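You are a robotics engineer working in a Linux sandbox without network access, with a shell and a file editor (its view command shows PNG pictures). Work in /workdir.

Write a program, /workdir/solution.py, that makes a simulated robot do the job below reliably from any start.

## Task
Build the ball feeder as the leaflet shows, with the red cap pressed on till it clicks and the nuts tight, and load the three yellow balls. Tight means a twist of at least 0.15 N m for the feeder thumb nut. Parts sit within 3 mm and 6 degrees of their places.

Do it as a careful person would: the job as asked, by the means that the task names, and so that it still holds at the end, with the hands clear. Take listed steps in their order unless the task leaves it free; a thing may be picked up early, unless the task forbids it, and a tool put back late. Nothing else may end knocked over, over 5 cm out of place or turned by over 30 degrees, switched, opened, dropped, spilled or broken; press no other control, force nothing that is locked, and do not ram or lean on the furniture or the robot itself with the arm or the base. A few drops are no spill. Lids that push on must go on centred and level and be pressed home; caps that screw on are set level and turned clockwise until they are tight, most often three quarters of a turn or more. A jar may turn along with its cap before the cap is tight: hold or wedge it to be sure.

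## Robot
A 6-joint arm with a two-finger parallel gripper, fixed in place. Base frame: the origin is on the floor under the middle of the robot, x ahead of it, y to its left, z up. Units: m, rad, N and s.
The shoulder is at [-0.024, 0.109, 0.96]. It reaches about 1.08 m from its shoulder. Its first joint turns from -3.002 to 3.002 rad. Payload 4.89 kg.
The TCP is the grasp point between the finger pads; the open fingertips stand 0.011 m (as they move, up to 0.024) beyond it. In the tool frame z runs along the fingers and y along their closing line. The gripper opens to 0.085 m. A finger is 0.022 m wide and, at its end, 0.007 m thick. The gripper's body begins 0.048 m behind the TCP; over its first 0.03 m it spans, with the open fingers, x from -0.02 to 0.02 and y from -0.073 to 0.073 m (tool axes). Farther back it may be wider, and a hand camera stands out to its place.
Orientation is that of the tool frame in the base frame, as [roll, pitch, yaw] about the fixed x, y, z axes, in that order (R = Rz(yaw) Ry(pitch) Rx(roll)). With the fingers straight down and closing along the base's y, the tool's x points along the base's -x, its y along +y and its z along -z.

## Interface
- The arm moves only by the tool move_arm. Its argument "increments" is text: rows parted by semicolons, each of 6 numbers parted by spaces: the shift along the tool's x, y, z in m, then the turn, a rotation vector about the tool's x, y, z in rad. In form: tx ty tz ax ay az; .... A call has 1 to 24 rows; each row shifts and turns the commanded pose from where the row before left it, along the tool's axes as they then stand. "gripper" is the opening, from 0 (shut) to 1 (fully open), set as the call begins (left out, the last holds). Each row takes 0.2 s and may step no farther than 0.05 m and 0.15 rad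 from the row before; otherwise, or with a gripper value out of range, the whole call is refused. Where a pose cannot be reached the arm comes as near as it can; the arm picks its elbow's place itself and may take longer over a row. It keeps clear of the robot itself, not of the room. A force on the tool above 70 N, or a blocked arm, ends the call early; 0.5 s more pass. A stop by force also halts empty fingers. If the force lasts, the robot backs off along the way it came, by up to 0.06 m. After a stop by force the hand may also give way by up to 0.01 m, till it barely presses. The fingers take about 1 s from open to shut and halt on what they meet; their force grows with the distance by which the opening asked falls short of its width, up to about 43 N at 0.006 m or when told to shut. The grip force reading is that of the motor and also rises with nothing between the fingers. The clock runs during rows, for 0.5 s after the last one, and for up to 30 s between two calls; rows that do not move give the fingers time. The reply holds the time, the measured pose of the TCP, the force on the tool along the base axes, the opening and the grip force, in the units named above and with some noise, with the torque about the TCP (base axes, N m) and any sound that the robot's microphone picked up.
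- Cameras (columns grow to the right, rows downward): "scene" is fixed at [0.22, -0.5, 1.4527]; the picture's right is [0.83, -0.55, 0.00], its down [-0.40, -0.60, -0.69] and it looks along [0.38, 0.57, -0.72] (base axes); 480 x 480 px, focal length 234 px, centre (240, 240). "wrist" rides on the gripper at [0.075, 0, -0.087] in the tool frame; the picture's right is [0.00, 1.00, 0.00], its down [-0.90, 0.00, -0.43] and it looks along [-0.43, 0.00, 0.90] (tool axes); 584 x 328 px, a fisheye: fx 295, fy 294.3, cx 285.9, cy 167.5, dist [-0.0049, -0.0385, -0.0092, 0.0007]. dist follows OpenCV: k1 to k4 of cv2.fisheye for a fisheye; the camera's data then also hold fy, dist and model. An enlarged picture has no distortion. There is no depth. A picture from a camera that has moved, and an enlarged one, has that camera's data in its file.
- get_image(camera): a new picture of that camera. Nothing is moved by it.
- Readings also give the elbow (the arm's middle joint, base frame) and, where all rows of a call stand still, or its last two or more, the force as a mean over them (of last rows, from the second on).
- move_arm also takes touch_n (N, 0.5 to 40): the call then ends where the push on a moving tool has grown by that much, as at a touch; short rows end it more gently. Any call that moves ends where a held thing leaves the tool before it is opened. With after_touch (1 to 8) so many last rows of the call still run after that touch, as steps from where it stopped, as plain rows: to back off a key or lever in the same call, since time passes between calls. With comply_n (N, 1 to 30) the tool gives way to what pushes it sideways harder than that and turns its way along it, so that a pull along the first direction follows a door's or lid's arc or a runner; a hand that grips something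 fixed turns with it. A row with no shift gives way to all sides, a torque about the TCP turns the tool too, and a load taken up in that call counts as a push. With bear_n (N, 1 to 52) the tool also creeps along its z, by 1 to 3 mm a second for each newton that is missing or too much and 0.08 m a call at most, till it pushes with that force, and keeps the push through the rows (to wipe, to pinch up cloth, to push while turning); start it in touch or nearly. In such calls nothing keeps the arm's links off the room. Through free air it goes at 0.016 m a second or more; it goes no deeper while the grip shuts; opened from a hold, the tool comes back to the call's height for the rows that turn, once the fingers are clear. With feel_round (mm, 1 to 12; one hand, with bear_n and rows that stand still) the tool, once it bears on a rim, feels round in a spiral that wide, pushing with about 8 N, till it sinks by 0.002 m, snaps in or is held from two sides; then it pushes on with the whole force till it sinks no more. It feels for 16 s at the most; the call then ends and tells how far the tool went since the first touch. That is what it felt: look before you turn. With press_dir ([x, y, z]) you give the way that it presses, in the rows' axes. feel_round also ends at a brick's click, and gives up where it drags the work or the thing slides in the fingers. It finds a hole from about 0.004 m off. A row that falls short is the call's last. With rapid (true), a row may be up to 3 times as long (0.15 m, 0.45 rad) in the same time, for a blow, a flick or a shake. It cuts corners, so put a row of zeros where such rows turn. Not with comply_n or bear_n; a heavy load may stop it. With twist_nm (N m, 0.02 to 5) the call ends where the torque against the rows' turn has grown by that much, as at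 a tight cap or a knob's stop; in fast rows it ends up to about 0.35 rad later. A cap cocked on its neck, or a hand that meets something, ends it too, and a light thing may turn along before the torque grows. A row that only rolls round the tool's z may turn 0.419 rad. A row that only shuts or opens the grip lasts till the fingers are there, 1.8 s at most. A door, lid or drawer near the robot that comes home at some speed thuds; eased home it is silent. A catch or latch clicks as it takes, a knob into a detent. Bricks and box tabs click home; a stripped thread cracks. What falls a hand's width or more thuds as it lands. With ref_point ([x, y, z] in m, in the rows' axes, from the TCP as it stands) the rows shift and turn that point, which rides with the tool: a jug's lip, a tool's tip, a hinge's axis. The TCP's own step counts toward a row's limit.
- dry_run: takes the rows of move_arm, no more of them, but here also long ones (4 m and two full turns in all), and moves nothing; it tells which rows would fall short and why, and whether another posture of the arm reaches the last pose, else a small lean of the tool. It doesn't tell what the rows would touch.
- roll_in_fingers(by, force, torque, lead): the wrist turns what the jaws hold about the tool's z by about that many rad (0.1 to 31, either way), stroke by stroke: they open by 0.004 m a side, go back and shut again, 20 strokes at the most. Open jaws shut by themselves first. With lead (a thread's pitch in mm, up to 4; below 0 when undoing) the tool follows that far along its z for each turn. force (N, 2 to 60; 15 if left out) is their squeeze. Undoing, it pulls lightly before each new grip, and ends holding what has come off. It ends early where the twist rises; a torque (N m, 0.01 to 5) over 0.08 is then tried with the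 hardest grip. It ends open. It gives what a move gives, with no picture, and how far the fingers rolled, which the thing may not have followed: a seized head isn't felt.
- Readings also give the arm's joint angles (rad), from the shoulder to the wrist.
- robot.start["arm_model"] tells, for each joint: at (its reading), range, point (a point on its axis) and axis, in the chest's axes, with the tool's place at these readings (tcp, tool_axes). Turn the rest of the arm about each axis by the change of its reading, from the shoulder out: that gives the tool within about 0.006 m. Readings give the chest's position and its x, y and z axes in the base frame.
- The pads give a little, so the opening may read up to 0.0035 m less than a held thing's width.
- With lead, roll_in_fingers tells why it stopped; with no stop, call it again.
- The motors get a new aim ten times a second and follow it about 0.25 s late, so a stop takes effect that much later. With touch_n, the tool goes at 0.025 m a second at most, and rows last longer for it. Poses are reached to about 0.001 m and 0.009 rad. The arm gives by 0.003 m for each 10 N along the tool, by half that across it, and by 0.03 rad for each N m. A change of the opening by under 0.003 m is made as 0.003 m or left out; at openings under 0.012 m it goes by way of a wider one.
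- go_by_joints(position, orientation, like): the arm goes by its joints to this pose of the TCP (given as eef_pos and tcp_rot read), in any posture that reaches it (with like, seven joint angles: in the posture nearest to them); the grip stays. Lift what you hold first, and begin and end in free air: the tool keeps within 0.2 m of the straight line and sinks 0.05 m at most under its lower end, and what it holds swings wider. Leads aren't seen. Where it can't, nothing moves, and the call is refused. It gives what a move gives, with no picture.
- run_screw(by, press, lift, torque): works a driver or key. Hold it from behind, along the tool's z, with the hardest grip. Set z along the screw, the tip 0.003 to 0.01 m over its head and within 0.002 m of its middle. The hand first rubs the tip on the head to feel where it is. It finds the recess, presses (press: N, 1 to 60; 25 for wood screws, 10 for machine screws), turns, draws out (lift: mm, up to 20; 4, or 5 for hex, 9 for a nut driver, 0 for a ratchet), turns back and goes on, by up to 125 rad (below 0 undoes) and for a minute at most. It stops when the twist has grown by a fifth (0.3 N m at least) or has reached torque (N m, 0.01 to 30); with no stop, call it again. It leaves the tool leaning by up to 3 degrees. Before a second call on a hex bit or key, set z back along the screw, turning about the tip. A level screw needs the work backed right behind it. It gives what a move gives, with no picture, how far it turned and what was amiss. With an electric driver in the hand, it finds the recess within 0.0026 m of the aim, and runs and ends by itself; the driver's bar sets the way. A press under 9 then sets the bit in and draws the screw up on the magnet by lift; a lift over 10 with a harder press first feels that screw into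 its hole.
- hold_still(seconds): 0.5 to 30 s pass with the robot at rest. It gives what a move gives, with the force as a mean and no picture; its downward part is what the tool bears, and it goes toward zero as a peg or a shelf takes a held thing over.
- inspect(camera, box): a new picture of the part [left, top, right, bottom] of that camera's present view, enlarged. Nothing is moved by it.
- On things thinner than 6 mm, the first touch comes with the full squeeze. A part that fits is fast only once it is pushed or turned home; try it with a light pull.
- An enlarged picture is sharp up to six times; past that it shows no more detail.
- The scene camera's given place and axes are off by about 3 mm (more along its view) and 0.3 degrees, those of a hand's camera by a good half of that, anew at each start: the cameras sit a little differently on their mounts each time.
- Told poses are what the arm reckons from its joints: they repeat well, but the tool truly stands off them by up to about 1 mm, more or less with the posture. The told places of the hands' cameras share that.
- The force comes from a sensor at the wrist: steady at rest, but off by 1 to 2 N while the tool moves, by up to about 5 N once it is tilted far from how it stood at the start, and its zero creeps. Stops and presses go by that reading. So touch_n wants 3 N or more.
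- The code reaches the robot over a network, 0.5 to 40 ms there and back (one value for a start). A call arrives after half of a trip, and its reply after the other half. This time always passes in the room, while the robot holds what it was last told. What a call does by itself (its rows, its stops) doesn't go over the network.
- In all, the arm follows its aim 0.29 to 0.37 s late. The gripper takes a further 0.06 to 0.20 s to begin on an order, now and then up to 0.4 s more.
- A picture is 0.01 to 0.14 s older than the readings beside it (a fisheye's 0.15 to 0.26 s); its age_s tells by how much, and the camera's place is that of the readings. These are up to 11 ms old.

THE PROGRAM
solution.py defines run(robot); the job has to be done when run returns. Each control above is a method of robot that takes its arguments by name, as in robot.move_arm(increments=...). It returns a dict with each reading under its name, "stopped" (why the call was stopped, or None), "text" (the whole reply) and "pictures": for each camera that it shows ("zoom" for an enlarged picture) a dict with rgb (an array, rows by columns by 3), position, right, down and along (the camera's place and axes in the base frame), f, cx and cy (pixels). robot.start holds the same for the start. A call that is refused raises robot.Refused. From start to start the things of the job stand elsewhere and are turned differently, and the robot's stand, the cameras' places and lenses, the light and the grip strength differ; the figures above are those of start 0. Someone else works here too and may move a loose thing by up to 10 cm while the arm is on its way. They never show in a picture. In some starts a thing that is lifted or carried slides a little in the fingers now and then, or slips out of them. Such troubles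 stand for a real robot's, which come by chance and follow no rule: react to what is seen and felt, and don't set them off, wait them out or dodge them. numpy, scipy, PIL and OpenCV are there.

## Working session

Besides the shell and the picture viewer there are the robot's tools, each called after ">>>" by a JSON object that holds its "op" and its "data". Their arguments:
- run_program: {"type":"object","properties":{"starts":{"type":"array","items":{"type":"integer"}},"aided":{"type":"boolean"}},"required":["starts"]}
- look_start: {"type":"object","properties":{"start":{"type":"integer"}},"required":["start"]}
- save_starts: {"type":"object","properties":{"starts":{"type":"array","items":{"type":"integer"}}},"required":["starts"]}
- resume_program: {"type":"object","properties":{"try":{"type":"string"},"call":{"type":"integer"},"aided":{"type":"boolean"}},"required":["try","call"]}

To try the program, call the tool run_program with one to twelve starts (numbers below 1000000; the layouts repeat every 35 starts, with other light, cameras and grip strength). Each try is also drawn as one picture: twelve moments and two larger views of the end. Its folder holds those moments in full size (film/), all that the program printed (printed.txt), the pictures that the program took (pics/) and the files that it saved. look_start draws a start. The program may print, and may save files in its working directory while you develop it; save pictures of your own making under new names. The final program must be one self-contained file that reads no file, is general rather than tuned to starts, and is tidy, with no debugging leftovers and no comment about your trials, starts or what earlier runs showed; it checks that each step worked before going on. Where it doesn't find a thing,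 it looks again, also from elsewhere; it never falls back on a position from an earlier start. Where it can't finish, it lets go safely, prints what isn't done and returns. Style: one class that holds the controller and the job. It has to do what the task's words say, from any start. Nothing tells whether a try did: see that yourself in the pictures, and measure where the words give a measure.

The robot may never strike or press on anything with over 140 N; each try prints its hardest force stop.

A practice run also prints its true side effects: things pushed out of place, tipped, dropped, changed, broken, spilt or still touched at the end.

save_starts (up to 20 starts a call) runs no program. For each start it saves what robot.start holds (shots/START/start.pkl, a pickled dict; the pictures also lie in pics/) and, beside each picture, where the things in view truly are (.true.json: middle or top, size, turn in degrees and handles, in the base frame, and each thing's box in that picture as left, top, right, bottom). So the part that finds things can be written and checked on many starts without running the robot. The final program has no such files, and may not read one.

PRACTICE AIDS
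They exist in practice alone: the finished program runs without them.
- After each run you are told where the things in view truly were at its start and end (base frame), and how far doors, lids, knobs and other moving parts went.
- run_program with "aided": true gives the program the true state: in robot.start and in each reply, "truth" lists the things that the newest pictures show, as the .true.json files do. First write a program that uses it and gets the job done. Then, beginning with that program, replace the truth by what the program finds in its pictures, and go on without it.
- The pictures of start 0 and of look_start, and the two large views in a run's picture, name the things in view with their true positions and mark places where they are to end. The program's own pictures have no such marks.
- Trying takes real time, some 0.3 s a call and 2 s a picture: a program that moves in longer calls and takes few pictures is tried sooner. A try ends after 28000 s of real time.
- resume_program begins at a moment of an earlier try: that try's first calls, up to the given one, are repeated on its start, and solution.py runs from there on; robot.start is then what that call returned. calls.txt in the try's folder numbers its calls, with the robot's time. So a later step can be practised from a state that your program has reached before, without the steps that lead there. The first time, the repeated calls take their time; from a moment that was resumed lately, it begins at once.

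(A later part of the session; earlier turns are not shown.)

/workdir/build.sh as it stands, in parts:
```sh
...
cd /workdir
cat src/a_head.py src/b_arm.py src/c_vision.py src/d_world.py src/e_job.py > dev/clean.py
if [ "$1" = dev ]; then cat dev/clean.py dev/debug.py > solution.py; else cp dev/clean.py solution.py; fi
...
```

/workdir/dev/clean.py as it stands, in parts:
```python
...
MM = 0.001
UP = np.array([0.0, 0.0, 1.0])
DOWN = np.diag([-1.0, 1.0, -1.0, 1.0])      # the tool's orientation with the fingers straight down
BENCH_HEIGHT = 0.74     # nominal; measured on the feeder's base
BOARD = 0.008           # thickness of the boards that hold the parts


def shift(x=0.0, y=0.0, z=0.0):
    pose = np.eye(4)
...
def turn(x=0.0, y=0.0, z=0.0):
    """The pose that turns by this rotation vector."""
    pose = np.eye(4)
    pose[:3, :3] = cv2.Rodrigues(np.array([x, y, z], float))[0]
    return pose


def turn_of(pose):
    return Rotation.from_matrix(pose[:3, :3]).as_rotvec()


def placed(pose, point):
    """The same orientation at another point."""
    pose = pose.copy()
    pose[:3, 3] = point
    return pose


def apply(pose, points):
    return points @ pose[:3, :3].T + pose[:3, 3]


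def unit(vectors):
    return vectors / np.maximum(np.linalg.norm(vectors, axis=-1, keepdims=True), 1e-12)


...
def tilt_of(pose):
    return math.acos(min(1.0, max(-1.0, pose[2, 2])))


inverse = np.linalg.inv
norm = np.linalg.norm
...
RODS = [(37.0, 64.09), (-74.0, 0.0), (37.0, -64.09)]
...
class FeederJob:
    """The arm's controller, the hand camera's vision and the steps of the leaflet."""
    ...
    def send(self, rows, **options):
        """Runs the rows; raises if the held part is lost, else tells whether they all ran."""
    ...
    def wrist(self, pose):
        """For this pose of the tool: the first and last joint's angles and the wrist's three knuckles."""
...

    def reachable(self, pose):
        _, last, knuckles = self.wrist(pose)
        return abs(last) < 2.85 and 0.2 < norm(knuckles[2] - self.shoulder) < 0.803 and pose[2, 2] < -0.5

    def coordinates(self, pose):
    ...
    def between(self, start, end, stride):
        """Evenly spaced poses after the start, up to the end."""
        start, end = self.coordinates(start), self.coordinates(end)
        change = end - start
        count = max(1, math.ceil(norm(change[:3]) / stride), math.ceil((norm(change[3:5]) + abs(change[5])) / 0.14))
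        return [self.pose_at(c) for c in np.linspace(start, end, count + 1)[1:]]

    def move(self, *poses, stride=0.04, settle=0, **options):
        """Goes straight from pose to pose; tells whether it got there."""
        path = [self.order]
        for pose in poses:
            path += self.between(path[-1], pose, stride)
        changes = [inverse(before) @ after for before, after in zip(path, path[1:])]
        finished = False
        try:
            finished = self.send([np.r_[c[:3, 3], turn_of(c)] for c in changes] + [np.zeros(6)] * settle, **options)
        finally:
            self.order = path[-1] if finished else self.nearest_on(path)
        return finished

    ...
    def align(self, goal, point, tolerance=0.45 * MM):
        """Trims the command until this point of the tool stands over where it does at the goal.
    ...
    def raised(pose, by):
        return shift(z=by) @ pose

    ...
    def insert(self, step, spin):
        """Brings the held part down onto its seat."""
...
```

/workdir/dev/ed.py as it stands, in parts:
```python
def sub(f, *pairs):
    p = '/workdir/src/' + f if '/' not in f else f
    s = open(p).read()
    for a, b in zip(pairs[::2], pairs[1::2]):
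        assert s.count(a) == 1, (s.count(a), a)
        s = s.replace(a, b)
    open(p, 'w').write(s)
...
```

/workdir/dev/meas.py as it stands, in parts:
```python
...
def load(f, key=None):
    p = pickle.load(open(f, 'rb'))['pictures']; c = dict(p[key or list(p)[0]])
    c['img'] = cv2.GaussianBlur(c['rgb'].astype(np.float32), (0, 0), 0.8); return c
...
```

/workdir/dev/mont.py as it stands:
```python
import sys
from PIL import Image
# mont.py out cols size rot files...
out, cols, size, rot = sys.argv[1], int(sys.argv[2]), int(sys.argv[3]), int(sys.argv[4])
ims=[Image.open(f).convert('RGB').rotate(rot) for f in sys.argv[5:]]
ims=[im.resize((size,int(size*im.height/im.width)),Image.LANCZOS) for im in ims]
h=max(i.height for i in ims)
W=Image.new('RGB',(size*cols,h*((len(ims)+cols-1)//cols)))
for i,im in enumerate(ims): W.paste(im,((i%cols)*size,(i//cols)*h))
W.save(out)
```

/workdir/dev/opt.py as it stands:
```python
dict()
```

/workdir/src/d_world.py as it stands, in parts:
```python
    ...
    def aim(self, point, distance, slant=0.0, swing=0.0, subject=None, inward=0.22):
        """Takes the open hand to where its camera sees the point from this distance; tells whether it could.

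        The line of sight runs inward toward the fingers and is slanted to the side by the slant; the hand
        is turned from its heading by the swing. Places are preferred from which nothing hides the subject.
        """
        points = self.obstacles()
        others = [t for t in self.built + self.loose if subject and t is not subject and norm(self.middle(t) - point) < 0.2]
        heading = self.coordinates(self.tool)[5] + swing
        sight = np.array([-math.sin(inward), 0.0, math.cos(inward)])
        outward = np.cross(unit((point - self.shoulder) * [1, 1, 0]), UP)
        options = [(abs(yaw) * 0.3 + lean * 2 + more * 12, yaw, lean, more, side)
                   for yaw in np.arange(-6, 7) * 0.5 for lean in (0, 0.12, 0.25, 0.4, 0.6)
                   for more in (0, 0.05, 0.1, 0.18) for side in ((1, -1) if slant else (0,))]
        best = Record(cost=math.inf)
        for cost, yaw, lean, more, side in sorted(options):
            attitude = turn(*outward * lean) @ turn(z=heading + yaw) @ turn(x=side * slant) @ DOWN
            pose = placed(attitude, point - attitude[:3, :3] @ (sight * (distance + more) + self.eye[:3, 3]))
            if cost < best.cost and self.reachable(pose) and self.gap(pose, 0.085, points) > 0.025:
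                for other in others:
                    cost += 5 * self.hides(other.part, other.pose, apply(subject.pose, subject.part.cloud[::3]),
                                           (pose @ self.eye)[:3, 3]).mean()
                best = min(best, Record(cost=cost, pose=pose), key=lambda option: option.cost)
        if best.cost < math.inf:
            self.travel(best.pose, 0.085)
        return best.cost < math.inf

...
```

```bash
cd /workdir && ls; ls tries 2>/dev/null | tail -20; cat dev/show.sh; cat dev/cases.py; cat dev/debug.py
```

```text
__pycache__
build.sh
dev
pics
runs
shots
solution.py
src
src_021
src_022
src_022b
src_023
src_024
start0
#!/bin/bash
# show.sh RUN FROMCALL TOCALL [all]: log lines between calls
awk -v a=$2 -v b=$3 '/^   #/{n=substr($1,2)+0} n>=a && n<=b' /workdir/runs/$1/log.txt | if [ -n "$4" ]; then sed -E 's/ M=\[[^]]*\]//; s/stopped in //' | cut -c1-${W:-175}; else grep -v '^   #' | cut -c1-${W:-175}; fi
exec(open('/workdir/dev/tv.py').read())
import re
def cases(pat='02*'):
    for f in sorted(glob.glob('/workdir/runs/%s/log.txt'%pat)):
        for l in open(f):
            m=re.match(r'  tri (.*) (True|False) view \d+ mid \[(.*)\] foot (\S+) tilt (\S+) like (\S+) views (\d+) (\d+)',l)
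            if m: yield Record(run=f.split('/')[-2],name=m[1],ok=m[2]=='True',mid=np.array(m[3].split(),float)/1000,foot=float(m[4]),tilt=float(m[5]),like=float(m[6]),a=int(m[7]),b=int(m[8]))
def redo(c):
    second=RV(c.run,c.b); first=RV(c.run,c.a); J.order=J.tool
    J.survey=lambda *a,**k: first
    FeederJob.scan(J,c.mid)
    t=min((t for t in J.loose if t.part.name==c.name and t.view is first),key=lambda t:norm(J.middle(t)-c.mid),default=None)
    if t is None: return None,first,second
    t.ok=J.triangulate(t,(first,second)); t.score=max(t.score,3)
    mask=J.cover(first,[t],J.coarse_scale(first),t.mask.shape)
    J.loose=[o for o in J.loose if o is t or o.view is not first or mask[o.mask>0].mean()<.5]; J.map_clutter(first)
    return t,first,second
def direct(t):
    step=next(s for s in STEPS[len(J.built)-1:] if s.name==t.part.name)
    try: seat=J.raised(J.seat(step),step.drop)
    except StopIteration: return None
    return J.plan(t,J.takes(t,J.grips(t)),[seat@turn(z=a) for a in np.arange(0,math.tau-.01,math.tau/(t.part.folds or 24))],step.steepest)
def draw(v,t,p,half=70):
    im=overlay(J,v,[t],text=False); z=4; c=J.project(v,J.middle(t))
    im=cv2.warpAffine(im,np.float32([[z,0,half*z-z*c[0]],[0,z,half*z-z*c[1]]]),(2*half*z,2*half*z),flags=cv2.INTER_CUBIC)
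    px=lambda p:np.int32((J.project(v,p)-c+half)*z)
    for q in J.clutter:
        if norm(q[:2]-J.middle(t)[:2])<.08: cv2.circle(im,tuple(px(np.r_[q[:2],J.bench+.02])),3,(0,255,255),-1)
    for k,s in J.boards: cv2.polylines(im,[px(np.c_[np.array([k+s[1]*.2,k,k+s[0],k+s[0]+s[1]*.2]),[J.bench+BOARD]*4])],False,(80,80,255),2)
    if p:
        T=p.grip.pose@p.grip.tool; (x0,y0,_),(x1,y1,zz)=J.hand(p.grip.width,p.grip.play)[0]
        for s in (1,-1): cv2.polylines(im,[px(apply(T,np.array([(x0,s*y0,zz),(x1,s*y0,zz),(x1,s*y1,zz),(x0,s*y1,zz)])))],True,(255,255,0),2)
    return im
def plot(marks=()):
    pts=J.obstacles(); im=np.zeros((900,1200,3),np.uint8)
    for p in pts[np.argsort(pts[:,2])]: cv2.circle(im,(int(800-p[1]*1000),int(1200-p[0]*1000)),2,[int(c) for c in cv2.applyColorMap(np.uint8([[np.clip((p[2]-J.bench)/.2,0,1)*200+55]]),cv2.COLORMAP_JET)[0,0][::-1]],-1)
    for q in marks: cv2.circle(im,(int(800-q[1]*1000),int(1200-q[0]*1000)),9,(255,255,255),2)
    for k,s in J.boards: cv2.polylines(im,[np.int32([(800-p[1]*1000,1200-p[0]*1000) for p in (k,k+s[0],k+s[0]+s[1],k+s[1])])],True,(200,200,200),1)
    return im


# ---- development only
import os, sys, time, pickle, traceback
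np.set_printoptions(precision=2, suppress=True, linewidth=200)
OPT = eval(open('/workdir/dev/opt.py').read())
_log = open('log.txt', 'w')
def L(*a): print(*a, file=_log, flush=True)
def P(T): return '%s %s' % (T[:3, 3] * 1000, np.degrees(turn_of(T)))
STD = ('t', 'eef_pos', 'tcp_rot', 'force', 'mean force', 'ft_torque', 'opening', 'gripper_force', 'joint angles', 'elbow', 'chest position', 'chest axes', 'stopped', 'text', "joints allow a turn about the tool's z of", 'pictures', 'truth')
class Spy:
    def __init__(s, r): s._r = r; s.start = r.start; s.Refused = r.Refused; s.n = 0; s.truth = None
    def __getattr__(s, name):
        f = getattr(s._r, name)
        def g(**k):
            rep = f(**k); s.n += 1
            if 'truth' in rep and rep['truth']: s.truth = rep['truth']
            if 'eef_pos' in rep:
                o = {a: round(b, 2) if isinstance(b, float) else b for a, b in k.items() if a != 'increments'}
                extra = str({a: b for a, b in rep.items() if a not in STD and not a.startswith('stop')} or '')
                L('   #%d t%.0f %s %s n=%d p=%s F=%s M=%s w=%.1f g=%.0f %s %s' % (s.n, rep['t'], name[:4], o or '', k.get('increments', '').count(';') + 1, np.array(rep['eef_pos']) * 1000, rep['force'], rep['ft_torque'], rep['opening'] * 1000, rep['gripper_force'], (rep['stopped'] or '')[:(40 if 'touch_n' in k else 300)], extra))
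            return rep
        return g
def overlay(J, v, things, behind=(), text=True):
    im = v.rgb.copy()
    for t in things:
        m = J.match_edges(v, [t], 2, [o for o in list(behind) if o is not t])
        if m is None: continue
        for (u, w), ok in zip(J.project(v, m.points), m.weight * (abs(m.offset) < 1.3)):
            cv2.circle(im, (int(u * 16), int(w * 16)), 11, (0, 255, 0) if ok > .5 else (255, 0, 255), -1, cv2.LINE_AA, 4)
        if text and hasattr(t, 'score'):
            u, w = J.project(v, J.middle(t)); cv2.putText(im, '%s %.2f' % (t.part.name[:6], t.score), (int(u) - 40, int(w) - 14), 0, .4, (255, 255, 255), 1, cv2.LINE_AA)
    return im
def save(J, v, tag, im):
    im = cv2.resize(im, (584, 584))
    cv2.putText(im, '%d %s' % (v.n, tag), (5, 18), 0, .6, (255, 255, 0), 2, cv2.LINE_AA); cv2.imwrite('d%03d_%s.jpg' % (v.n, tag.replace(' ', '_')), im[..., ::-1])
def wrap(name):
    def deco(fn):
        old = getattr(FeederJob, name)
        setattr(FeederJob, name, lambda self, *a, **k: fn(self, old, *a, **k))
    return deco
def plain(x):
    if isinstance(x, Record): return {k: (v.name if k == 'part' else plain(v)) for k, v in vars(x).items() if k not in ('view', 'rivals', 'mask')}
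    if isinstance(x, list): return [plain(v) for v in x]
    return x
def rich(J, x):
    if isinstance(x, dict): return Record(**{k: (J.parts[v] if k == 'part' else rich(J, v)) for k, v in x.items()}, view=None)
    if isinstance(x, list): return [rich(J, v) for v in x]
    return x
KEYS = ('mount', 'bench', 'wood', 'built', 'loose', 'clutter', 'held', 'eye', 'order', 'visited', 'boards')
def state(J): return {k: plain(getattr(J, k)) for k in KEYS}
@wrap('view_of')
def _(J, old, pic, shrink=1.0):
    v = old(J, pic, shrink); v.rgb = J.coarse(pic['rgb'], shrink); v.n = J.robot.n; J.lastview = v
    pickle.dump({**state(J), 'tool': J.tool, 'opening': J.opening, 'shrink': shrink, 'pic': {k: b for k, b in pic.items() if k != 'rgb'}, 'png': cv2.imencode('.png', pic['rgb'])[1]}, open('v%03d.pkl' % v.n, 'wb'))
    return v
@wrap('fit')
def _(J, old, things, views, *a, **k):
    before = things[0].pose; r = old(J, things, views, *a, **k); who = sys._getframe(2).f_code.co_name
    if who in ('confirm', 'check_base', 'measure_base', 'seated'):
        L('  fit', who, things[0].part.name, 'view', views[-1].n, 'share %.2f' % r, 'like %.2f' % J.likeness(views[-1], things[0], k.get('behind', ())) if len(things) == 1 else '', 'moved', (things[0].pose - before)[:3, 3] * 1000, np.degrees(turn_of(things[0].pose @ inverse(before))), ('mount ' + P(J.mount)) if k.get('calibrate') else '')
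        save(J, views[-1], who + ' ' + things[0].part.name, overlay(J, views[-1], things, list(things) + list(k.get('behind', ())), False))
    return r
@wrap('scan')
def _(J, old, *a, **k):
    t0 = time.process_time(); v = old(J, *a, **k); T = [t for t in J.loose if t.view is v]
    L('  scan', v.n, '%.1fs' % (time.process_time() - t0), ', '.join('%s %.2f' % (t.part.name, t.score) for t in T)); im = overlay(J, v, T)
    for c, (u, w) in zip(J.clutter, J.project(v, np.c_[J.clutter[:, :2], np.full(len(J.clutter), J.bench)])):
        if abs(u) < 900 and abs(w) < 900: cv2.circle(im, (int(u), int(w)), 2, (255, 0, 0) if c[2] > .1 else (0, 255, 255), -1)
    save(J, v, 'scan', im); return v
@wrap('triangulate')
def _(J, old, t, vs):
    a, b = vs; t0 = time.process_time(); r = old(J, t, vs); L('  tri', t.part.name, r, 'view', b.n, 'mid', J.middle(t) * 1000, 'foot %.1f' % (1000 * (apply(t.pose, t.part.skin)[:, 2].min() - J.bench)), 'tilt %.1f' % math.degrees(tilt_of(t.pose)), 'like %.2f' % t.likeness, 'views %d %d' % (a.n, b.n), '%.1fs' % (time.process_time() - t0))
    save(J, b, 'tri ' + t.part.name, overlay(J, b, [t], text=False)); return r
@wrap('look_in_hand')
def _(J, old, *a, **k):
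    b = J.held.pose; t0 = time.process_time(); r = old(J, *a, **k); t = J.held_thing(); v = J.lastview; c = t.part.centre
    L('  inhand', t.part.name, 'view', v.n, 'like %.2f' % J.likeness(v, t), 'moved', (apply(J.held.pose, c) - apply(b, c)) * 1000, np.degrees(turn_of(J.held.pose @ inverse(b))), r, '%.1fs' % (time.process_time() - t0))
    save(J, v, 'hand ' + t.part.name, overlay(J, v, [t], text=False)); return r
@wrap('align')
def _(J, old, goal, point, *a):
    n = J.robot.n; old(J, goal, point, *a); L('  align', J.robot.n - n, 'calls, miss', (apply(goal, point) - apply(J.tool, point)) * 1000, turn_of(goal @ inverse(J.tool)) * 1000)
@wrap('takes')
def _(J, old, t, *a, **k):
    t0 = time.process_time(); r = old(J, t, *a, **k); L('  takes', t.part.name, k, len(r), '%.1fs' % (time.process_time() - t0)); return r
@wrap('plan')
def _(J, old, t, *a, **k):
    t0 = time.process_time(); r = old(J, t, *a, **k)
    if r: L('  plan', t.part.name, '%.1fs' % (time.process_time() - t0), 'cost %.2f width %.0f play %.0f firm %.2f low %.1f take %s put %s to tilt %.0f' % (r.cost, r.grip.width * 1000, r.grip.play * 1000, J.firmness(r.grip, r.grip.pose @ r.grip.tool), 1000 * (J.lowest(r.grip.pose @ r.grip.tool, r.grip.width) - J.bench), np.degrees(J.coordinates(r.grip.pose @ r.grip.tool)[3:]), np.degrees(J.coordinates(r.target @ r.grip.tool)[3:]), np.degrees(tilt_of(r.target))))
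    return r
@wrap('fit_part')
def _(J, old, step):
    k = len(J.built) - 1
    if k >= OPT.get('stop', 99): raise KeyboardInterrupt
    L('STEP', k, step.name, 'after call', J.robot.n, 'wall %.0f' % (time.time() - T0)); pickle.dump(state(J), open('state_%d.pkl' % J.robot.n, 'wb'))
    try: return old(J, step)
    except RuntimeError as e: L('MISHAP', e); raise
@wrap('free_spot')
def _(J, old, *a):
    r = old(J, *a); L('  spot', r * 1000); v = J.lastview; im = v.rgb.copy(); cv2.circle(im, tuple(int(c) for c in J.project(v, r)), 20, (0, 255, 0), 2); save(J, v, 'spot', im); return r
@wrap('lower')
def _(J, old, *a, **k):
    r = old(J, *a, **k); L('  lower left %.1f' % (r * 1000)); return r
@wrap('recover')
def _(J, old):
    try: return old(J)
    except RuntimeError as e: L('MISHAP in recover', e); raise
T0 = time.time()
def run(robot):
    spy = Spy(robot)
    if OPT.get('resume'):
        here = robot.start; spy.start = pickle.load(open('/workdir/shots/%s/start.pkl' % OPT['resume'].split('start')[-1].split('/')[0], 'rb'))
    J = FeederJob(spy)
    if OPT.get('resume'): J.note(here if 'eef_pos' in here else robot.hold_still(seconds=0.5))
    try:
        if OPT.get('resume'):
            for k, v in pickle.load(open(OPT['resume'], 'rb')).items():
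                if k in KEYS: setattr(J, k, rich(J, v))
            J.robot.n = OPT.get('call') or int(OPT['resume'].split('_')[-1][:-4])
            if norm((J.order - J.tool)[:3, 3]) > .004: J.order = J.tool
            if OPT.get('script'): exec(open(OPT['script']).read(), {**globals(), 'J': J, 'robot': J.robot})
            else: J.build()
        else: J.run()
    except KeyboardInterrupt: pickle.dump(state(J), open('state_%d.pkl' % J.robot.n, 'wb'))
    except Exception: L(traceback.format_exc()); print(traceback.format_exc()[-700:])
    L('END calls', J.robot.n, 'wall %.0f' % (time.time() - T0))
```

```bash
cd /workdir && grep -E "^(STEP|MISHAP|END|Trace)|  (plan|spot|tri|lower)" runs/026_start29/log.txt | tail -60 | cut -c1-190; ls runs/026_start29 | grep -v -E "^(d|v)[0-9]"
```

```text
  spot [660.57 167.07 740.28]
  tri nut True view 1061 mid [705.08  46.5  756.28] foot 8.2 tilt 0.0 like 2.88 views 1059 1061 1.5s
  plan nut 0.3s cost 0.01 width 24 play 10 firm 1.00 low 12.0 take [-0.   -0.    1.56] put [0. 0. 0.] to tilt 0
  lower left -0.1
MISHAP the nut can not be taken the right way
STEP 12 nut after call 1080 wall 2740
  tri nut True view 1085 mid [659.28 258.76 748.28] foot 0.2 tilt 0.0 like 2.77 views 1083 1085 1.7s
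  spot [700.75  43.71 740.28]
  tri nut True view 1096 mid [659.24 258.55 748.28] foot 0.2 tilt 0.0 like 2.74 views 1094 1096 1.3s
  plan nut 0.3s cost 0.05 width 24 play 10 firm 1.00 low 4.0 take [-0.  -0.  21.3] put [-0. -0.  0.] to tilt 0
  lower left 7.7
  tri nut True view 1122 mid [700.55  43.45 756.28] foot 8.2 tilt 0.0 like 2.87 views 1120 1122 1.2s
  spot [630.63  88.83 740.28]
  tri nut True view 1134 mid [700.53  43.3  756.28] foot 8.2 tilt 0.0 like 2.85 views 1132 1134 1.2s
  plan nut 0.3s cost 0.04 width 24 play 10 firm 1.00 low 12.0 take [-0.  -0.  -7.2] put [ -0.   0. -30.] to tilt 0
  lower left 0.1
  tri nut True view 1156 mid [629.96  88.7  748.28] foot 0.2 tilt 0.0 like 2.83 views 1154 1156 1.7s
  spot [700.45  42.35 740.28]
  tri nut True view 1168 mid [629.92  88.56 748.28] foot 0.2 tilt 0.0 like 2.83 views 1166 1168 1.8s
  plan nut 0.3s cost 0.02 width 24 play 10 firm 1.00 low 4.0 take [ -0.    -0.   -12.52] put [ -0.  -0. -15.] to tilt 0
  lower left 8.7
  tri nut True view 1194 mid [701.13  42.07 756.28] foot 8.2 tilt 0.0 like 2.90 views 1192 1194 1.5s
  spot [660.22 248.3  740.28]
  tri nut True view 1206 mid [701.31  42.19 756.28] foot 8.2 tilt 0.0 like 2.83 views 1204 1206 1.6s
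  plan nut 0.4s cost 0.02 width 24 play 10 firm 1.00 low 12.0 take [ -0.    -0.   -13.79] put [ 0. -0. 15.] to tilt 0
  lower left 0.3
  tri nut True view 1229 mid [660.47 248.91 748.28] foot 0.2 tilt 0.0 like 2.83 views 1227 1229 1.6s
  spot [702.45  54.18 740.28]
  tri nut True view 1240 mid [660.43 248.72 748.28] foot 0.2 tilt 0.0 like 2.79 views 1238 1240 1.7s
  plan nut 0.3s cost 0.01 width 24 play 10 firm 1.00 low 4.0 take [-0.   -0.   11.75] put [-0. -0. -0.] to tilt 0
  lower left 8.2
MISHAP the nut can not be taken the right way
STEP 12 nut after call 1261 wall 3277
  tri nut True view 1266 mid [660.57 167.5  748.28] foot 0.2 tilt 0.0 like 2.77 views 1264 1266 1.7s
  spot [654.86 256.21 740.28]
  tri nut True view 1278 mid [660.53 167.55 748.28] foot 0.2 tilt 0.0 like 2.74 views 1276 1278 1.9s
  plan nut 0.3s cost 0.02 width 24 play 10 firm 1.00 low 4.0 take [-0.  -0.   9.2] put [-0.  0. 15.] to tilt 0
  lower left 0.6
  tri nut True view 1301 mid [655.17 256.2  748.28] foot 0.2 tilt 0.0 like 2.80 views 1299 1301 1.6s
  spot [660.18 172.03 740.28]
  tri nut True view 1312 mid [655.27 256.16 748.28] foot 0.2 tilt 0.0 like 2.81 views 1310 1312 1.8s
  plan nut 0.3s cost 0.02 width 24 play 10 firm 1.00 low 4.0 take [ 0.   -0.    5.27] put [0. 0. 0.] to tilt 0
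  lower left 0.7
  tri nut True view 1335 mid [660.09 172.34 748.28] foot 0.2 tilt 0.0 like 2.79 views 1333 1335 1.9s
  spot [656.93 244.7  740.28]
  tri nut True view 1347 mid [659.82 172.4  748.28] foot 0.2 tilt 0.0 like 2.78 views 1345 1347 1.9s
  plan nut 0.4s cost 0.02 width 24 play 10 firm 1.00 low 4.0 take [-0.   -0.    8.75] put [-0. -0. 15.] to tilt 0
  lower left 0.2
  tri nut True view 1369 mid [656.64 244.8  748.28] foot 0.2 tilt 0.0 like 2.80 views 1367 1369 1.8s
  spot [535.74 373.7  740.28]
  tri nut True view 1380 mid [656.85 244.49 748.28] foot 0.2 tilt 0.0 like 2.86 views 1378 1380 1.9s
  plan nut 0.2s cost 0.02 width 24 play 10 firm 1.00 low 4.0 take [ 0.   -0.   17.52] put [-0.  0. 15.] to tilt 0
  lower left -4.9
  tri nut True view 1401 mid [660.36 336.9  748.28] foot 0.2 tilt 0.0 like 2.82 views 1399 1401 1.4s
  spot [640.16 236.96 740.28]
  tri nut True view 1412 mid [660.59 337.15 748.28] foot 0.2 tilt 0.0 like 2.78 views 1410 1412 1.8s
  plan nut 0.3s cost 0.07 width 24 play 10 firm 1.00 low 4.0 take [-0.   -0.   12.75] put [-0. -0.  0.] to tilt 0
  lower left 0.2
MISHAP the nut can not be taken the right way
END calls 1430 wall 3769
calls.txt
film
film.png
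log.txt
pics
printed.txt
solution.py
state_108.pkl
state_1080.pkl
state_1261.pkl
state_133.pkl
state_164.pkl
state_191.pkl
state_216.pkl
state_23.pkl
state_241.pkl
state_270.pkl
state_297.pkl
state_326.pkl
state_356.pkl
state_392.pkl
state_49.pkl
state_509.pkl
state_535.pkl
state_556.pkl
state_729.pkl
state_900.pkl
```

```bash
cd /workdir && ls runs/026_start29 | grep -E "^d13[6-9]"; python3 dev/mont.py /tmp/a.png 3 480 0 runs/026_start29/d137[0-9]_*.jpg; dev/show.sh 026_start29 1385 1400 1
```

```text
d1367_scan.jpg
d1369_tri_nut.jpg
d136_scan.jpg
d1372_scan.jpg
d1374_scan.jpg
d1376_scan.jpg
d1376_spot.jpg
d1378_scan.jpg
d1380_tri_nut.jpg
d1384_confirm_nut.jpg
d1389_hand_nut.jpg
d138_tri_long_spacer.jpg
d1391_hand_nut.jpg
d1399_scan.jpg
   #1385 t2731 move {'touch_n': 4} n=9 p=[656.5 245.2 768.7] F=[1.4, 2.0, 1.8] w=33.6 g=0  
   #1386 t2733 move {'gripper': 0.0} n=2 p=[656.5 245.2 768.7] F=[1.4, 2.2, 2.0] w=23.2 g=28  
   #1387 t2734 move  n=5 p=[656.2 245.  793.9] F=[1.4, 1.6, 0.7] w=23.2 g=29  
   #1388 t2736 move  n=5 p=[656.9 244.8 828.7] F=[1.4, 2.6, 1.2] w=23.2 g=28  
  inhand nut view 1389 like 2.45 moved [-0.01  1.77  0.  ] [ 0.03 -0.01  0.04] True 0.1s
   #1390 t2738 move  n=9 p=[536.  372.1 819.5] F=[1.9, 1.6, 2.2] w=23.2 g=29  
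  inhand nut view 1391 like 2.48 moved [-0.   -0.02  0.04] [0.01 0.   0.04] True 0.1s
   #1392 t2740 move {'touch_n': 4} n=4 p=[536.  372.2 799.5] F=[1.9, 2.1, 2.1] w=23.2 g=28  
   #1393 t2741 move  n=1 p=[536.2 372.2 798.5] F=[1.2, 2.0, 1.5] w=23.2 g=28  
  align 1 calls, miss [ 0.24  0.29 -0.02] [-2.8  -5.86 -2.95]
   #1394 t2745 move {'touch_n': 4} n=20 p=[536.2 372.4 763.6] F=[1.2, 2.5, 1.8] w=23.2 g=28  
  lower left -4.9
   #1395 t2747 move {'gripper': 0.39} n=2 p=[536.2 372.4 763.5] F=[1.0, 2.3, 2.1] w=33.6 g=0  {'heard': 'thud, thud'}
   #1396 t2750 move  n=13 p=[536.4 372.5 914.1] F=[1.9, 1.5, 0.7] w=33.6 g=0  
   #1397 t2751 move  n=2 p=[536.5 372.5 943.8] F=[1.4, 1.6, 1.7] w=33.6 g=0  
   #1398 t2753 move {'gripper': 1.0} n=8 p=[ 525.4  369.3 1063.1] F=[1.2, 2.2, 1.3] w=85.3 g=0  
  scan 1399 0.4s nut 3.57
   #1400 t2756 move {'gripper': 1.0} n=10 p=[650.3 422.2 907.7] F=[3.3, 3.6, 1.6] w=85.3 g=0  
  tri nut True view 1401 mid [660.36 336.9  748.28] foot 0.2 tilt 0.0 like 2.82 views 1399 1401 1.4s
  takes nut {} 447 3.7s
```

View /tmp/a.png

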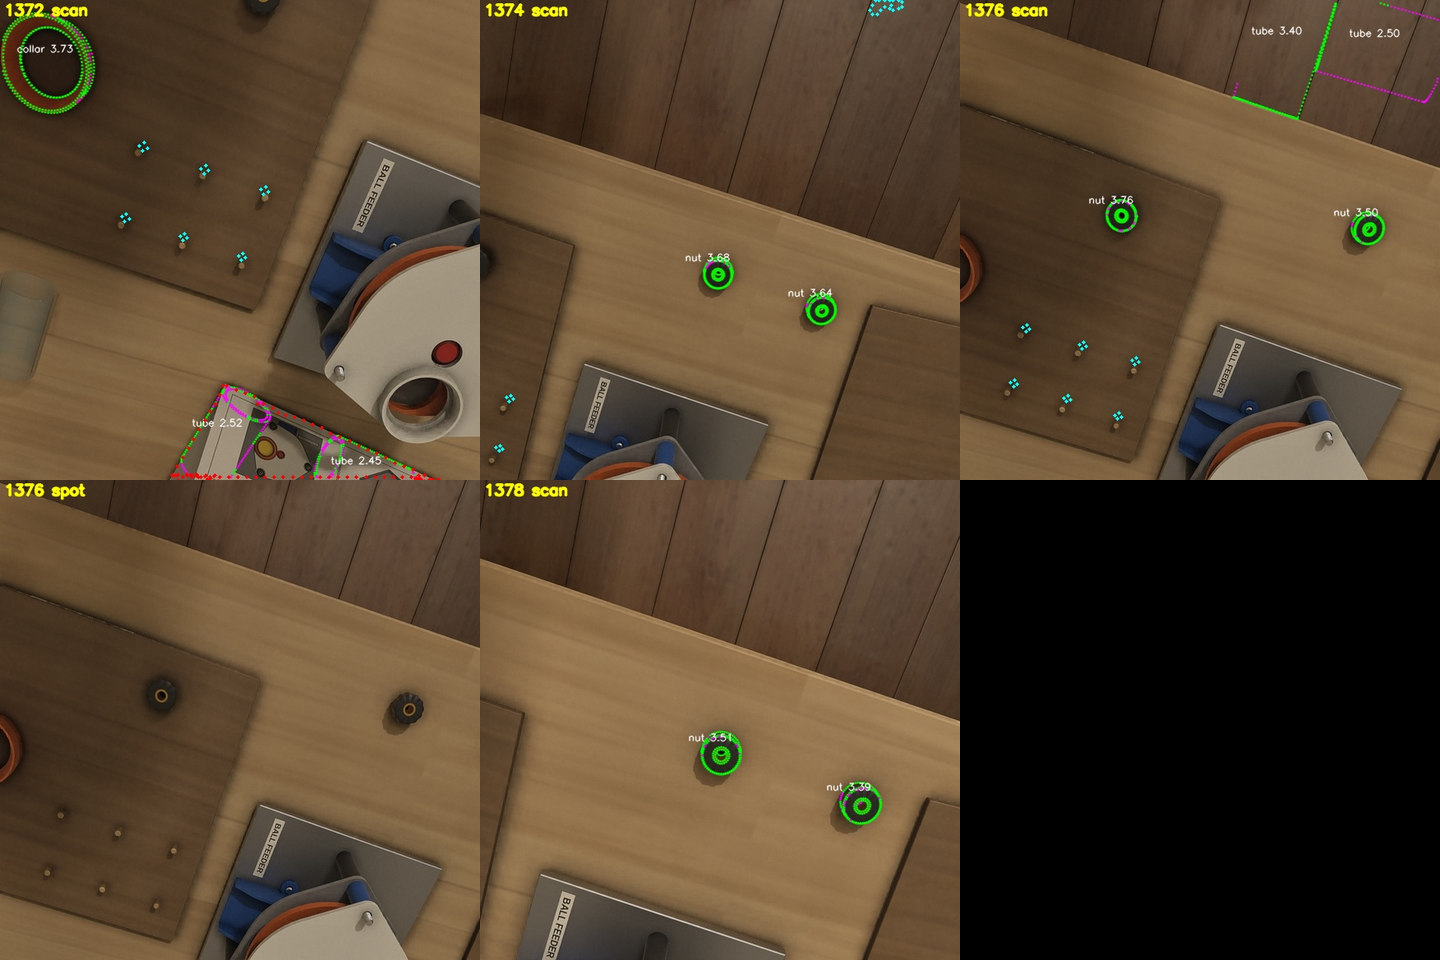

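```bash
cd /workdir && ls shots | tr '\n' ' '; python3 - <<'E'
import pickle,numpy as np
s=pickle.load(open('shots/0/start.pkl','rb'))
m=s['arm_model']
for k,v in m.items(): print(k,np.array(v).round(4).tolist() if not isinstance(v,str) else v)
print(s['chest position'],s['joint angles'])
import glob
for f in sorted(glob.glob('runs/0*_start*/')):
    st=sorted(glob.glob(f+'state_*.pkl'))
    if not st: continue
    try: d=pickle.load(open(st[0],'rb'))
    except Exception as e: continue
    if not d['built']: continue
    T=d['built'][0]['pose']
    r=[np.linalg.norm((T@np.array([x/1e3,y/1e3,0,1]))[:2]-[.06,0]) for x,y in [(37.0, 64.09), (-74.0, 0.0), (37.0, -64.09)]]
    print(f[5:-1], int(f.split('start')[1].strip('/').split('_')[0])%35, np.round(max(r),3), end=' | ')
E
```

```text
0 1 10 11 12 13 14 15 16 17 18 19 2 3 4 5 6 7 8 9 at [0.6569, -0.1248, 0.0, 2.0708, 1.9464, 1.571, 0.6557]
range [[-2.9671, 2.9671], [-1.6581, 1.9548], [0.0, 0.0], [0.0349, 2.8623], [-1.1519, 4.7648], [-2.9671, 2.9671], [-3.0543, 3.0543]]
point [[0.06, 0.0, 0.0], [-0.0243, 0.1093, 0.0], [-0.0243, 0.1093, 0.0], [0.0138, -0.0268, 0.4217], [0.3027, 0.196, 0.278], [0.2251, 0.2965, 0.278], [0.3043, 0.3576, 0.1781]]
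axis [[0.0, 0.0, 1.0], [-0.6106, 0.7919, 0.0], [0.0, 0.0, 0.0], [-0.6106, 0.7919, 0.0], [0.6106, -0.7919, 0.0], [-0.7919, -0.6106, -0.0003], [0.0003, 0.0001, -1.0]]Traceback (most recent call last):
  File "<stdin>", line 4, in <module>
numpy._core._exceptions._UFuncOutputCastingError: Cannot cast ufunc 'multiply' output from dtype('float64') to dtype('bool') with casting rule 'same_kind'
```

```bash
cd /workdir && python3 - <<'E'
import pickle,numpy as np,glob,json
seen={}
for f in sorted(glob.glob('runs/0*_start*/')):
    st=sorted(glob.glob(f+'state_*.pkl'))
    if not st: continue
    try: d=pickle.load(open(st[0],'rb'))
    except Exception as e: continue
    if not d.get('built'): continue
    T=d['built'][0]['pose']
    r=[np.linalg.norm((T@np.array([x/1e3,y/1e3,0,1]))[:2]-[.06,0]) for x,y in [(37.0, 64.09), (-74.0, 0.0), (37.0, -64.09)]]
    n=int(f.split('start')[1].strip('/').split('_')[0])
    seen.setdefault(n%35,{})[n]=round(float(max(r)),3)
for k in sorted(seen): print(k,seen[k],end=' | ')
E
cat dev/opt.py; ls dev
```

```text
0 {0: 0.616} | 1 {36: 0.681, 71: 0.681} | 2 {72: 0.627} | 3 {73: 0.693} | 6 {76: 0.768} | 7 {7: 0.754, 42: 0.752, 77: 0.752} | 9 {44: 0.812} | 11 {46: 0.672} | 12 {82: 0.667} | 13 {13: 0.805} | 14 {49: 0.745} | 15 {15: 0.758} | 16 {51: 0.709, 86: 0.71} | 17 {87: 0.8} | 18 {53: 0.736} | 19 {54: 0.634, 89: 0.634} | 20 {20: 0.828} | 21 {21: 0.603} | 22 {22: 0.833} | 23 {23: 0.714} | 24 {24: 0.874} | 25 {25: 0.721} | 26 {26: 0.832} | 27 {27: 0.707} | 28 {28: 0.658} | 29 {29: 0.898} | 30 {30: 0.737} | 31 {31: 0.799} | 32 {32: 0.693} | dict()
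base.py
cal0.pkl
cases.py
clean.py
data.py
debug.py
ed.py
hops.py
lg.sh
mc.py
meas.py
mh.py
mock.py
mont.py
opt.py
s1.py
show.sh
tv.py
```

```bash
cd /workdir && cp -r src src_026 && python3 - <<'E'
import sys; sys.path.insert(0,'dev')
from ed import *
sub('src/a_head.py',"BOARD = 0.008           # thickness of the boards that hold the parts\n",
"BOARD = 0.008           # thickness of the boards that hold the parts\nEASY_REACH = 0.803      # from the shoulder to the wrist, with the elbow well bent\nFULL_REACH = 0.8155     # with the elbow all but straight\n")
sub('src/b_arm.py','''    def reachable(self, pose):
        _, last, knuckles = self.wrist(pose)
        return abs(last) < 2.85 and 0.2 < norm(knuckles[2] - self.shoulder) < 0.803 and pose[2, 2] < -0.5
''','''    def reachable(self, pose, reach=FULL_REACH):
        _, last, knuckles = self.wrist(pose)
        return abs(last) < 2.85 and 0.2 < norm(knuckles[2] - self.shoulder) < reach and pose[2, 2] < -0.5

    def in_reach(self, pose):
        """The pose, leant outward as far as the arm needs to reach it."""
        lean = turn(*0.004 * np.cross(unit((pose[:3, 3] - self.shoulder) * [1, 1, 0]), UP))
        while norm(self.wrist(pose)[2][2] - self.shoulder) > FULL_REACH and pose[2, 2] < -0.4:
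            pose = placed(lean @ pose, pose[:3, 3])
        return pose
''',
"path += self.between(path[-1], pose, stride)","path += self.between(path[-1], self.in_reach(pose), stride)")
sub('src/d_world.py',"if cost < best.cost and self.reachable(pose) and","if cost < best.cost and self.reachable(pose, EASY_REACH) and")
E
./build.sh && cat > dev/t_far.py <<'E'


def run(robot):
    import pickle
    np.set_printoptions(precision=2, suppress=True, linewidth=200)
    J = FeederJob(robot)
    T = pickle.load(open('/workdir/runs/026_start29/state_23.pkl', 'rb'))['built'][0]['pose']
    rods = [apply(T, np.array([x, y, 0]) * MM) for x, y in RODS]
    rod = max(rods, key=lambda p: norm(p[:2] - J.shoulder[:2]))
    def rep(tag):
        print(tag, 'order', J.order[:3, 3] * 1000, 'miss', (J.tool - J.order)[:3, 3] * 1000, turn_of(J.tool @ inverse(J.order)) * 1000, 'lean %.3f' % tilt_of(J.order @ DOWN),
              'stretch %.4f' % norm(J.wrist(J.order)[2][2] - J.shoulder), 'q %.3f' % J.reply['joint angles'][3], 'F', J.reply['force'], 't %.1f' % J.reply['t'], J.reply['stopped'])
    at = lambda z, k=0: placed(DOWN, np.r_[rod[:2] + k * unit(rod[:2] - J.shoulder[:2]), z])
    J.move(J.raised(J.order, 0.05))
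    J.move(at(1.0, -0.1), settle=2); rep('near')
    J.move(at(1.0), settle=2); rep('high')
    J.move(at(0.96), settle=2); rep('96')
    J.move(at(0.918), settle=2); rep('918')
    J.move(at(0.910), stride=0.005, touch_n=5); rep('910')
    J.align(at(0.910), 0.02 * UP); rep('align')
    J.move(at(0.898), stride=0.0016, touch_n=4); rep('898')
    J.move(at(0.925), stride=0.015, settle=2); rep('925')
    J.move(at(0.91, 0.003), settle=2); rep('+3')
    J.move(at(0.91, 0.004), settle=2); rep('+4')
    J.move(at(0.91, 0.008), settle=2); rep('+8')
    for k in (0.004, 0.005, 0.006, 0.007):
        J.move(at(0.91, 0.0), settle=2)
        c = inverse(J.order) @ at(0.91, k)
        J.send([np.r_[c[:3, 3], 0, 0, 0], np.zeros(6), np.zeros(6)]); J.order = at(0.91, k); rep('raw %.3f' % k)
        J.order = J.order if norm((J.order - J.tool)[:3, 3]) < 0.002 else J.tool
    J.move(at(0.9, 0.0), settle=2); rep('back')
    J.move(at(1.05), stride=0.015, settle=2); rep('up')
E
cat dev/clean.py dev/t_far.py > solution.py; cat build.sh
```

```text
1687 solution.py
#!/bin/bash
cd /workdir
cat src/a_head.py src/b_arm.py src/c_vision.py src/d_world.py src/e_job.py > dev/clean.py
if [ "$1" = dev ]; then cat dev/clean.py dev/debug.py > solution.py; else cp dev/clean.py solution.py; fi
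python -m py_compile solution.py && wc -l solution.py
```

>>> {"op": "run_program", "data": {"starts": [29]}}

```text
start 29: the program ran to its end; ended at 32 s after 21 calls; force stops 0; side effects: none; picture: runs/027_start29/film.png
truly, at the start (base frame, m): feeder base middle [0.866, 0.236, 0.809], turned -3.0 degrees; gear motor middle [0.894, 0.625, 0.801], turned -19.0 degrees; ball chute middle [0.713, 0.001, 0.764], turned -92.0 degrees; lower deck middle [0.718, 0.467, 0.757], turned -86.0 degrees; pocket disc middle [0.669, 0.651, 0.757], turned 138.0 degrees; top deck middle [0.898, 0.479, 0.756], turned -86.0 degrees; long spacer middle [0.892, 0.092, 0.779], turned -92.0 degrees; short spacer middle [0.86, 0.076, 0.769], turned 164.0 degrees; feeder ball middle [0.674, -0.115, 0.768], turned -119.0 degrees; long spacer middle [0.89, 0.042, 0.779], turned -92.0 degrees; short spacer middle [0.74, -0.104, 0.769], turned -179.0 degrees; feeder ball middle [0.78, -0.144, 0.768], turned -92.0 degrees; long spacer middle [0.888, -0.008, 0.779], turned -92.0 degrees; short spacer middle [0.785, 0.031, 0.769], turned 172.0 degrees; feeder ball middle [0.854, -0.147, 0.768], turned -92.0 degrees; feeder tube middle [0.988, -0.075, 0.763], turned -97.0 degrees
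truly, at the end (base frame, m): feeder base middle [0.866, 0.236, 0.809], turned -3.0 degrees; gear motor middle [0.894, 0.625, 0.801], turned -19.0 degrees; ball chute middle [0.713, 0.001, 0.764], turned -92.0 degrees; lower deck middle [0.718, 0.467, 0.757], turned -86.0 degrees; pocket disc middle [0.669, 0.651, 0.757], turned 138.0 degrees; top deck middle [0.898, 0.479, 0.756], turned -86.0 degrees; long spacer middle [0.892, 0.092, 0.779], turned -92.0 degrees; short spacer middle [0.86, 0.076, 0.769], turned 164.0 degrees; feeder ball middle [0.674, -0.115, 0.768], turned -119.0 degrees; long spacer middle [0.89, 0.042, 0.779], turned -92.0 degrees; short spacer middle [0.74, -0.104, 0.769], turned -179.0 degrees; feeder ball middle [0.78, -0.144, 0.768], turned -92.0 degrees; long spacer middle [0.888, -0.008, 0.779], turned -92.0 degrees; short spacer middle [0.785, 0.031, 0.769], turned 172.0 degrees; feeder ball middle [0.854, -0.147, 0.768], turned -92.0 degrees; feeder tube middle [0.988, -0.075, 0.763], turned -97.0 degrees
near order [ 812.66  265.52 1000.  ] miss [-0.46  0.48  0.1 ] [-0.41  0.   -0.59] lean 0.000 stretch 0.7424 q 0.864 F [0.7, -0.6, 0.4] t 5.5 None
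high order [ 906.97  298.77 1000.  ] miss [-0.57 -0.17  0.2 ] [-1.39  2.21 -0.59] lean 0.084 stretch 0.8149 q 0.138 F [-0.2, 0.2, 0.2] t 7.1 None
96 order [906.97 298.77 960.  ] miss [-0.17  0.33  0.1 ] [ 0.62 -1.05 -0.37] lean 0.036 stretch 0.8149 q 0.143 F [-0.1, 0.2, 0.3] t 8.5 None
918 order [906.97 298.77 918.  ] miss [-0.47  0.63 -0.1 ] [-1.59 -4.    0.4 ] lean 0.000 stretch 0.8130 q 0.216 F [-0.8, 0.3, 0.1] t 9.9 None
910 order [906.97 298.77 910.  ] miss [-0.07  0.33  0.8 ] [-1.59 -4.    0.4 ] lean 0.000 stretch 0.8111 q 0.253 F [0.0, 0.3, 1.3] t 10.9 None
align order [906.97 298.77 910.  ] miss [-0.07  0.33  0.8 ] [-1.59 -4.    0.4 ] lean 0.000 stretch 0.8111 q 0.253 F [0.0, 0.3, 1.3] t 10.9 None
898 order [906.97 298.77 898.  ] miss [-0.47  0.53 -0.1 ] [-1.59 -4.    0.4 ] lean 0.000 stretch 0.8083 q 0.307 F [0.5, 0.6, 1.3] t 13.2 None
925 order [906.97 298.77 925.  ] miss [-0.57 -0.07 -0.1 ] [-1.59 -4.    0.4 ] lean 0.000 stretch 0.8148 q 0.180 F [-0.2, 0.4, 0.0] t 14.6 None
+3 order [909.8  299.77 910.  ] miss [-0.4  -0.47  0.1 ] [-1.59 -4.    0.4 ] lean 0.000 stretch 0.8140 q 0.195 F [-0.4, 0.3, 0.5] t 15.8 None
+4 order [910.74 300.1  910.  ] miss [-0.74 -0.1   0.2 ] [-1.59 -4.    0.4 ] lean 0.000 stretch 0.8150 q 0.175 F [-0.3, 0.4, 0.6] t 17.0 None
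+8 order [914.51 301.43 910.  ] miss [-0.21 -0.33  0.4 ] [-3.73 -0.91  0.39] lean 0.016 stretch 0.8148 q 0.147 F [-0.3, -0.1, 0.3] t 18.2 None
raw 0.004 order [910.74 300.1  910.  ] miss [-0.34 -0.1   0.5 ] [ 0.59 -2.   -0.41] lean 0.000 stretch 0.8150 q 0.157 F [-1.0, 0.0, 0.9] t 20.7 None
raw 0.005 order [911.68 300.43 910.  ] miss [ 0.32 -0.03  0.6 ] [ 0.59 -2.   -0.41] lean 0.000 stretch 0.8160 q 0.105 F [-0.4, -0.9, 0.3] t 23.1 None
raw 0.006 order [912.63 300.76 910.  ] miss [-0.83 -0.56  0.  ] [ 0.59 -2.   -0.41] lean 0.000 stretch 0.8170 q 0.113 F [0.3, -0.3, 0.0] t 25.6 None
raw 0.007 order [913.57 301.1  910.  ] miss [-0.67 -0.1   0.  ] [ 0.59 -2.   -0.41] lean 0.000 stretch 0.8180 q 0.052 F [-0.5, -0.1, 0.0] t 28.0 None
back order [906.97 298.77 900.  ] miss [-0.07 -0.17  0.1 ] [ 0.59 -2.   -0.41] lean 0.000 stretch 0.8088 q 0.291 F [-0.5, -1.3, 0.4] t 29.2 None
up order [ 906.97  298.77 1050.  ] miss [-0.47 -0.47  0.1 ] [ 3.67  0.27 -1.41] lean 0.152 stretch 0.8151 q 0.155 F [-0.2, 0.7, -0.9] t 32.5 None
```

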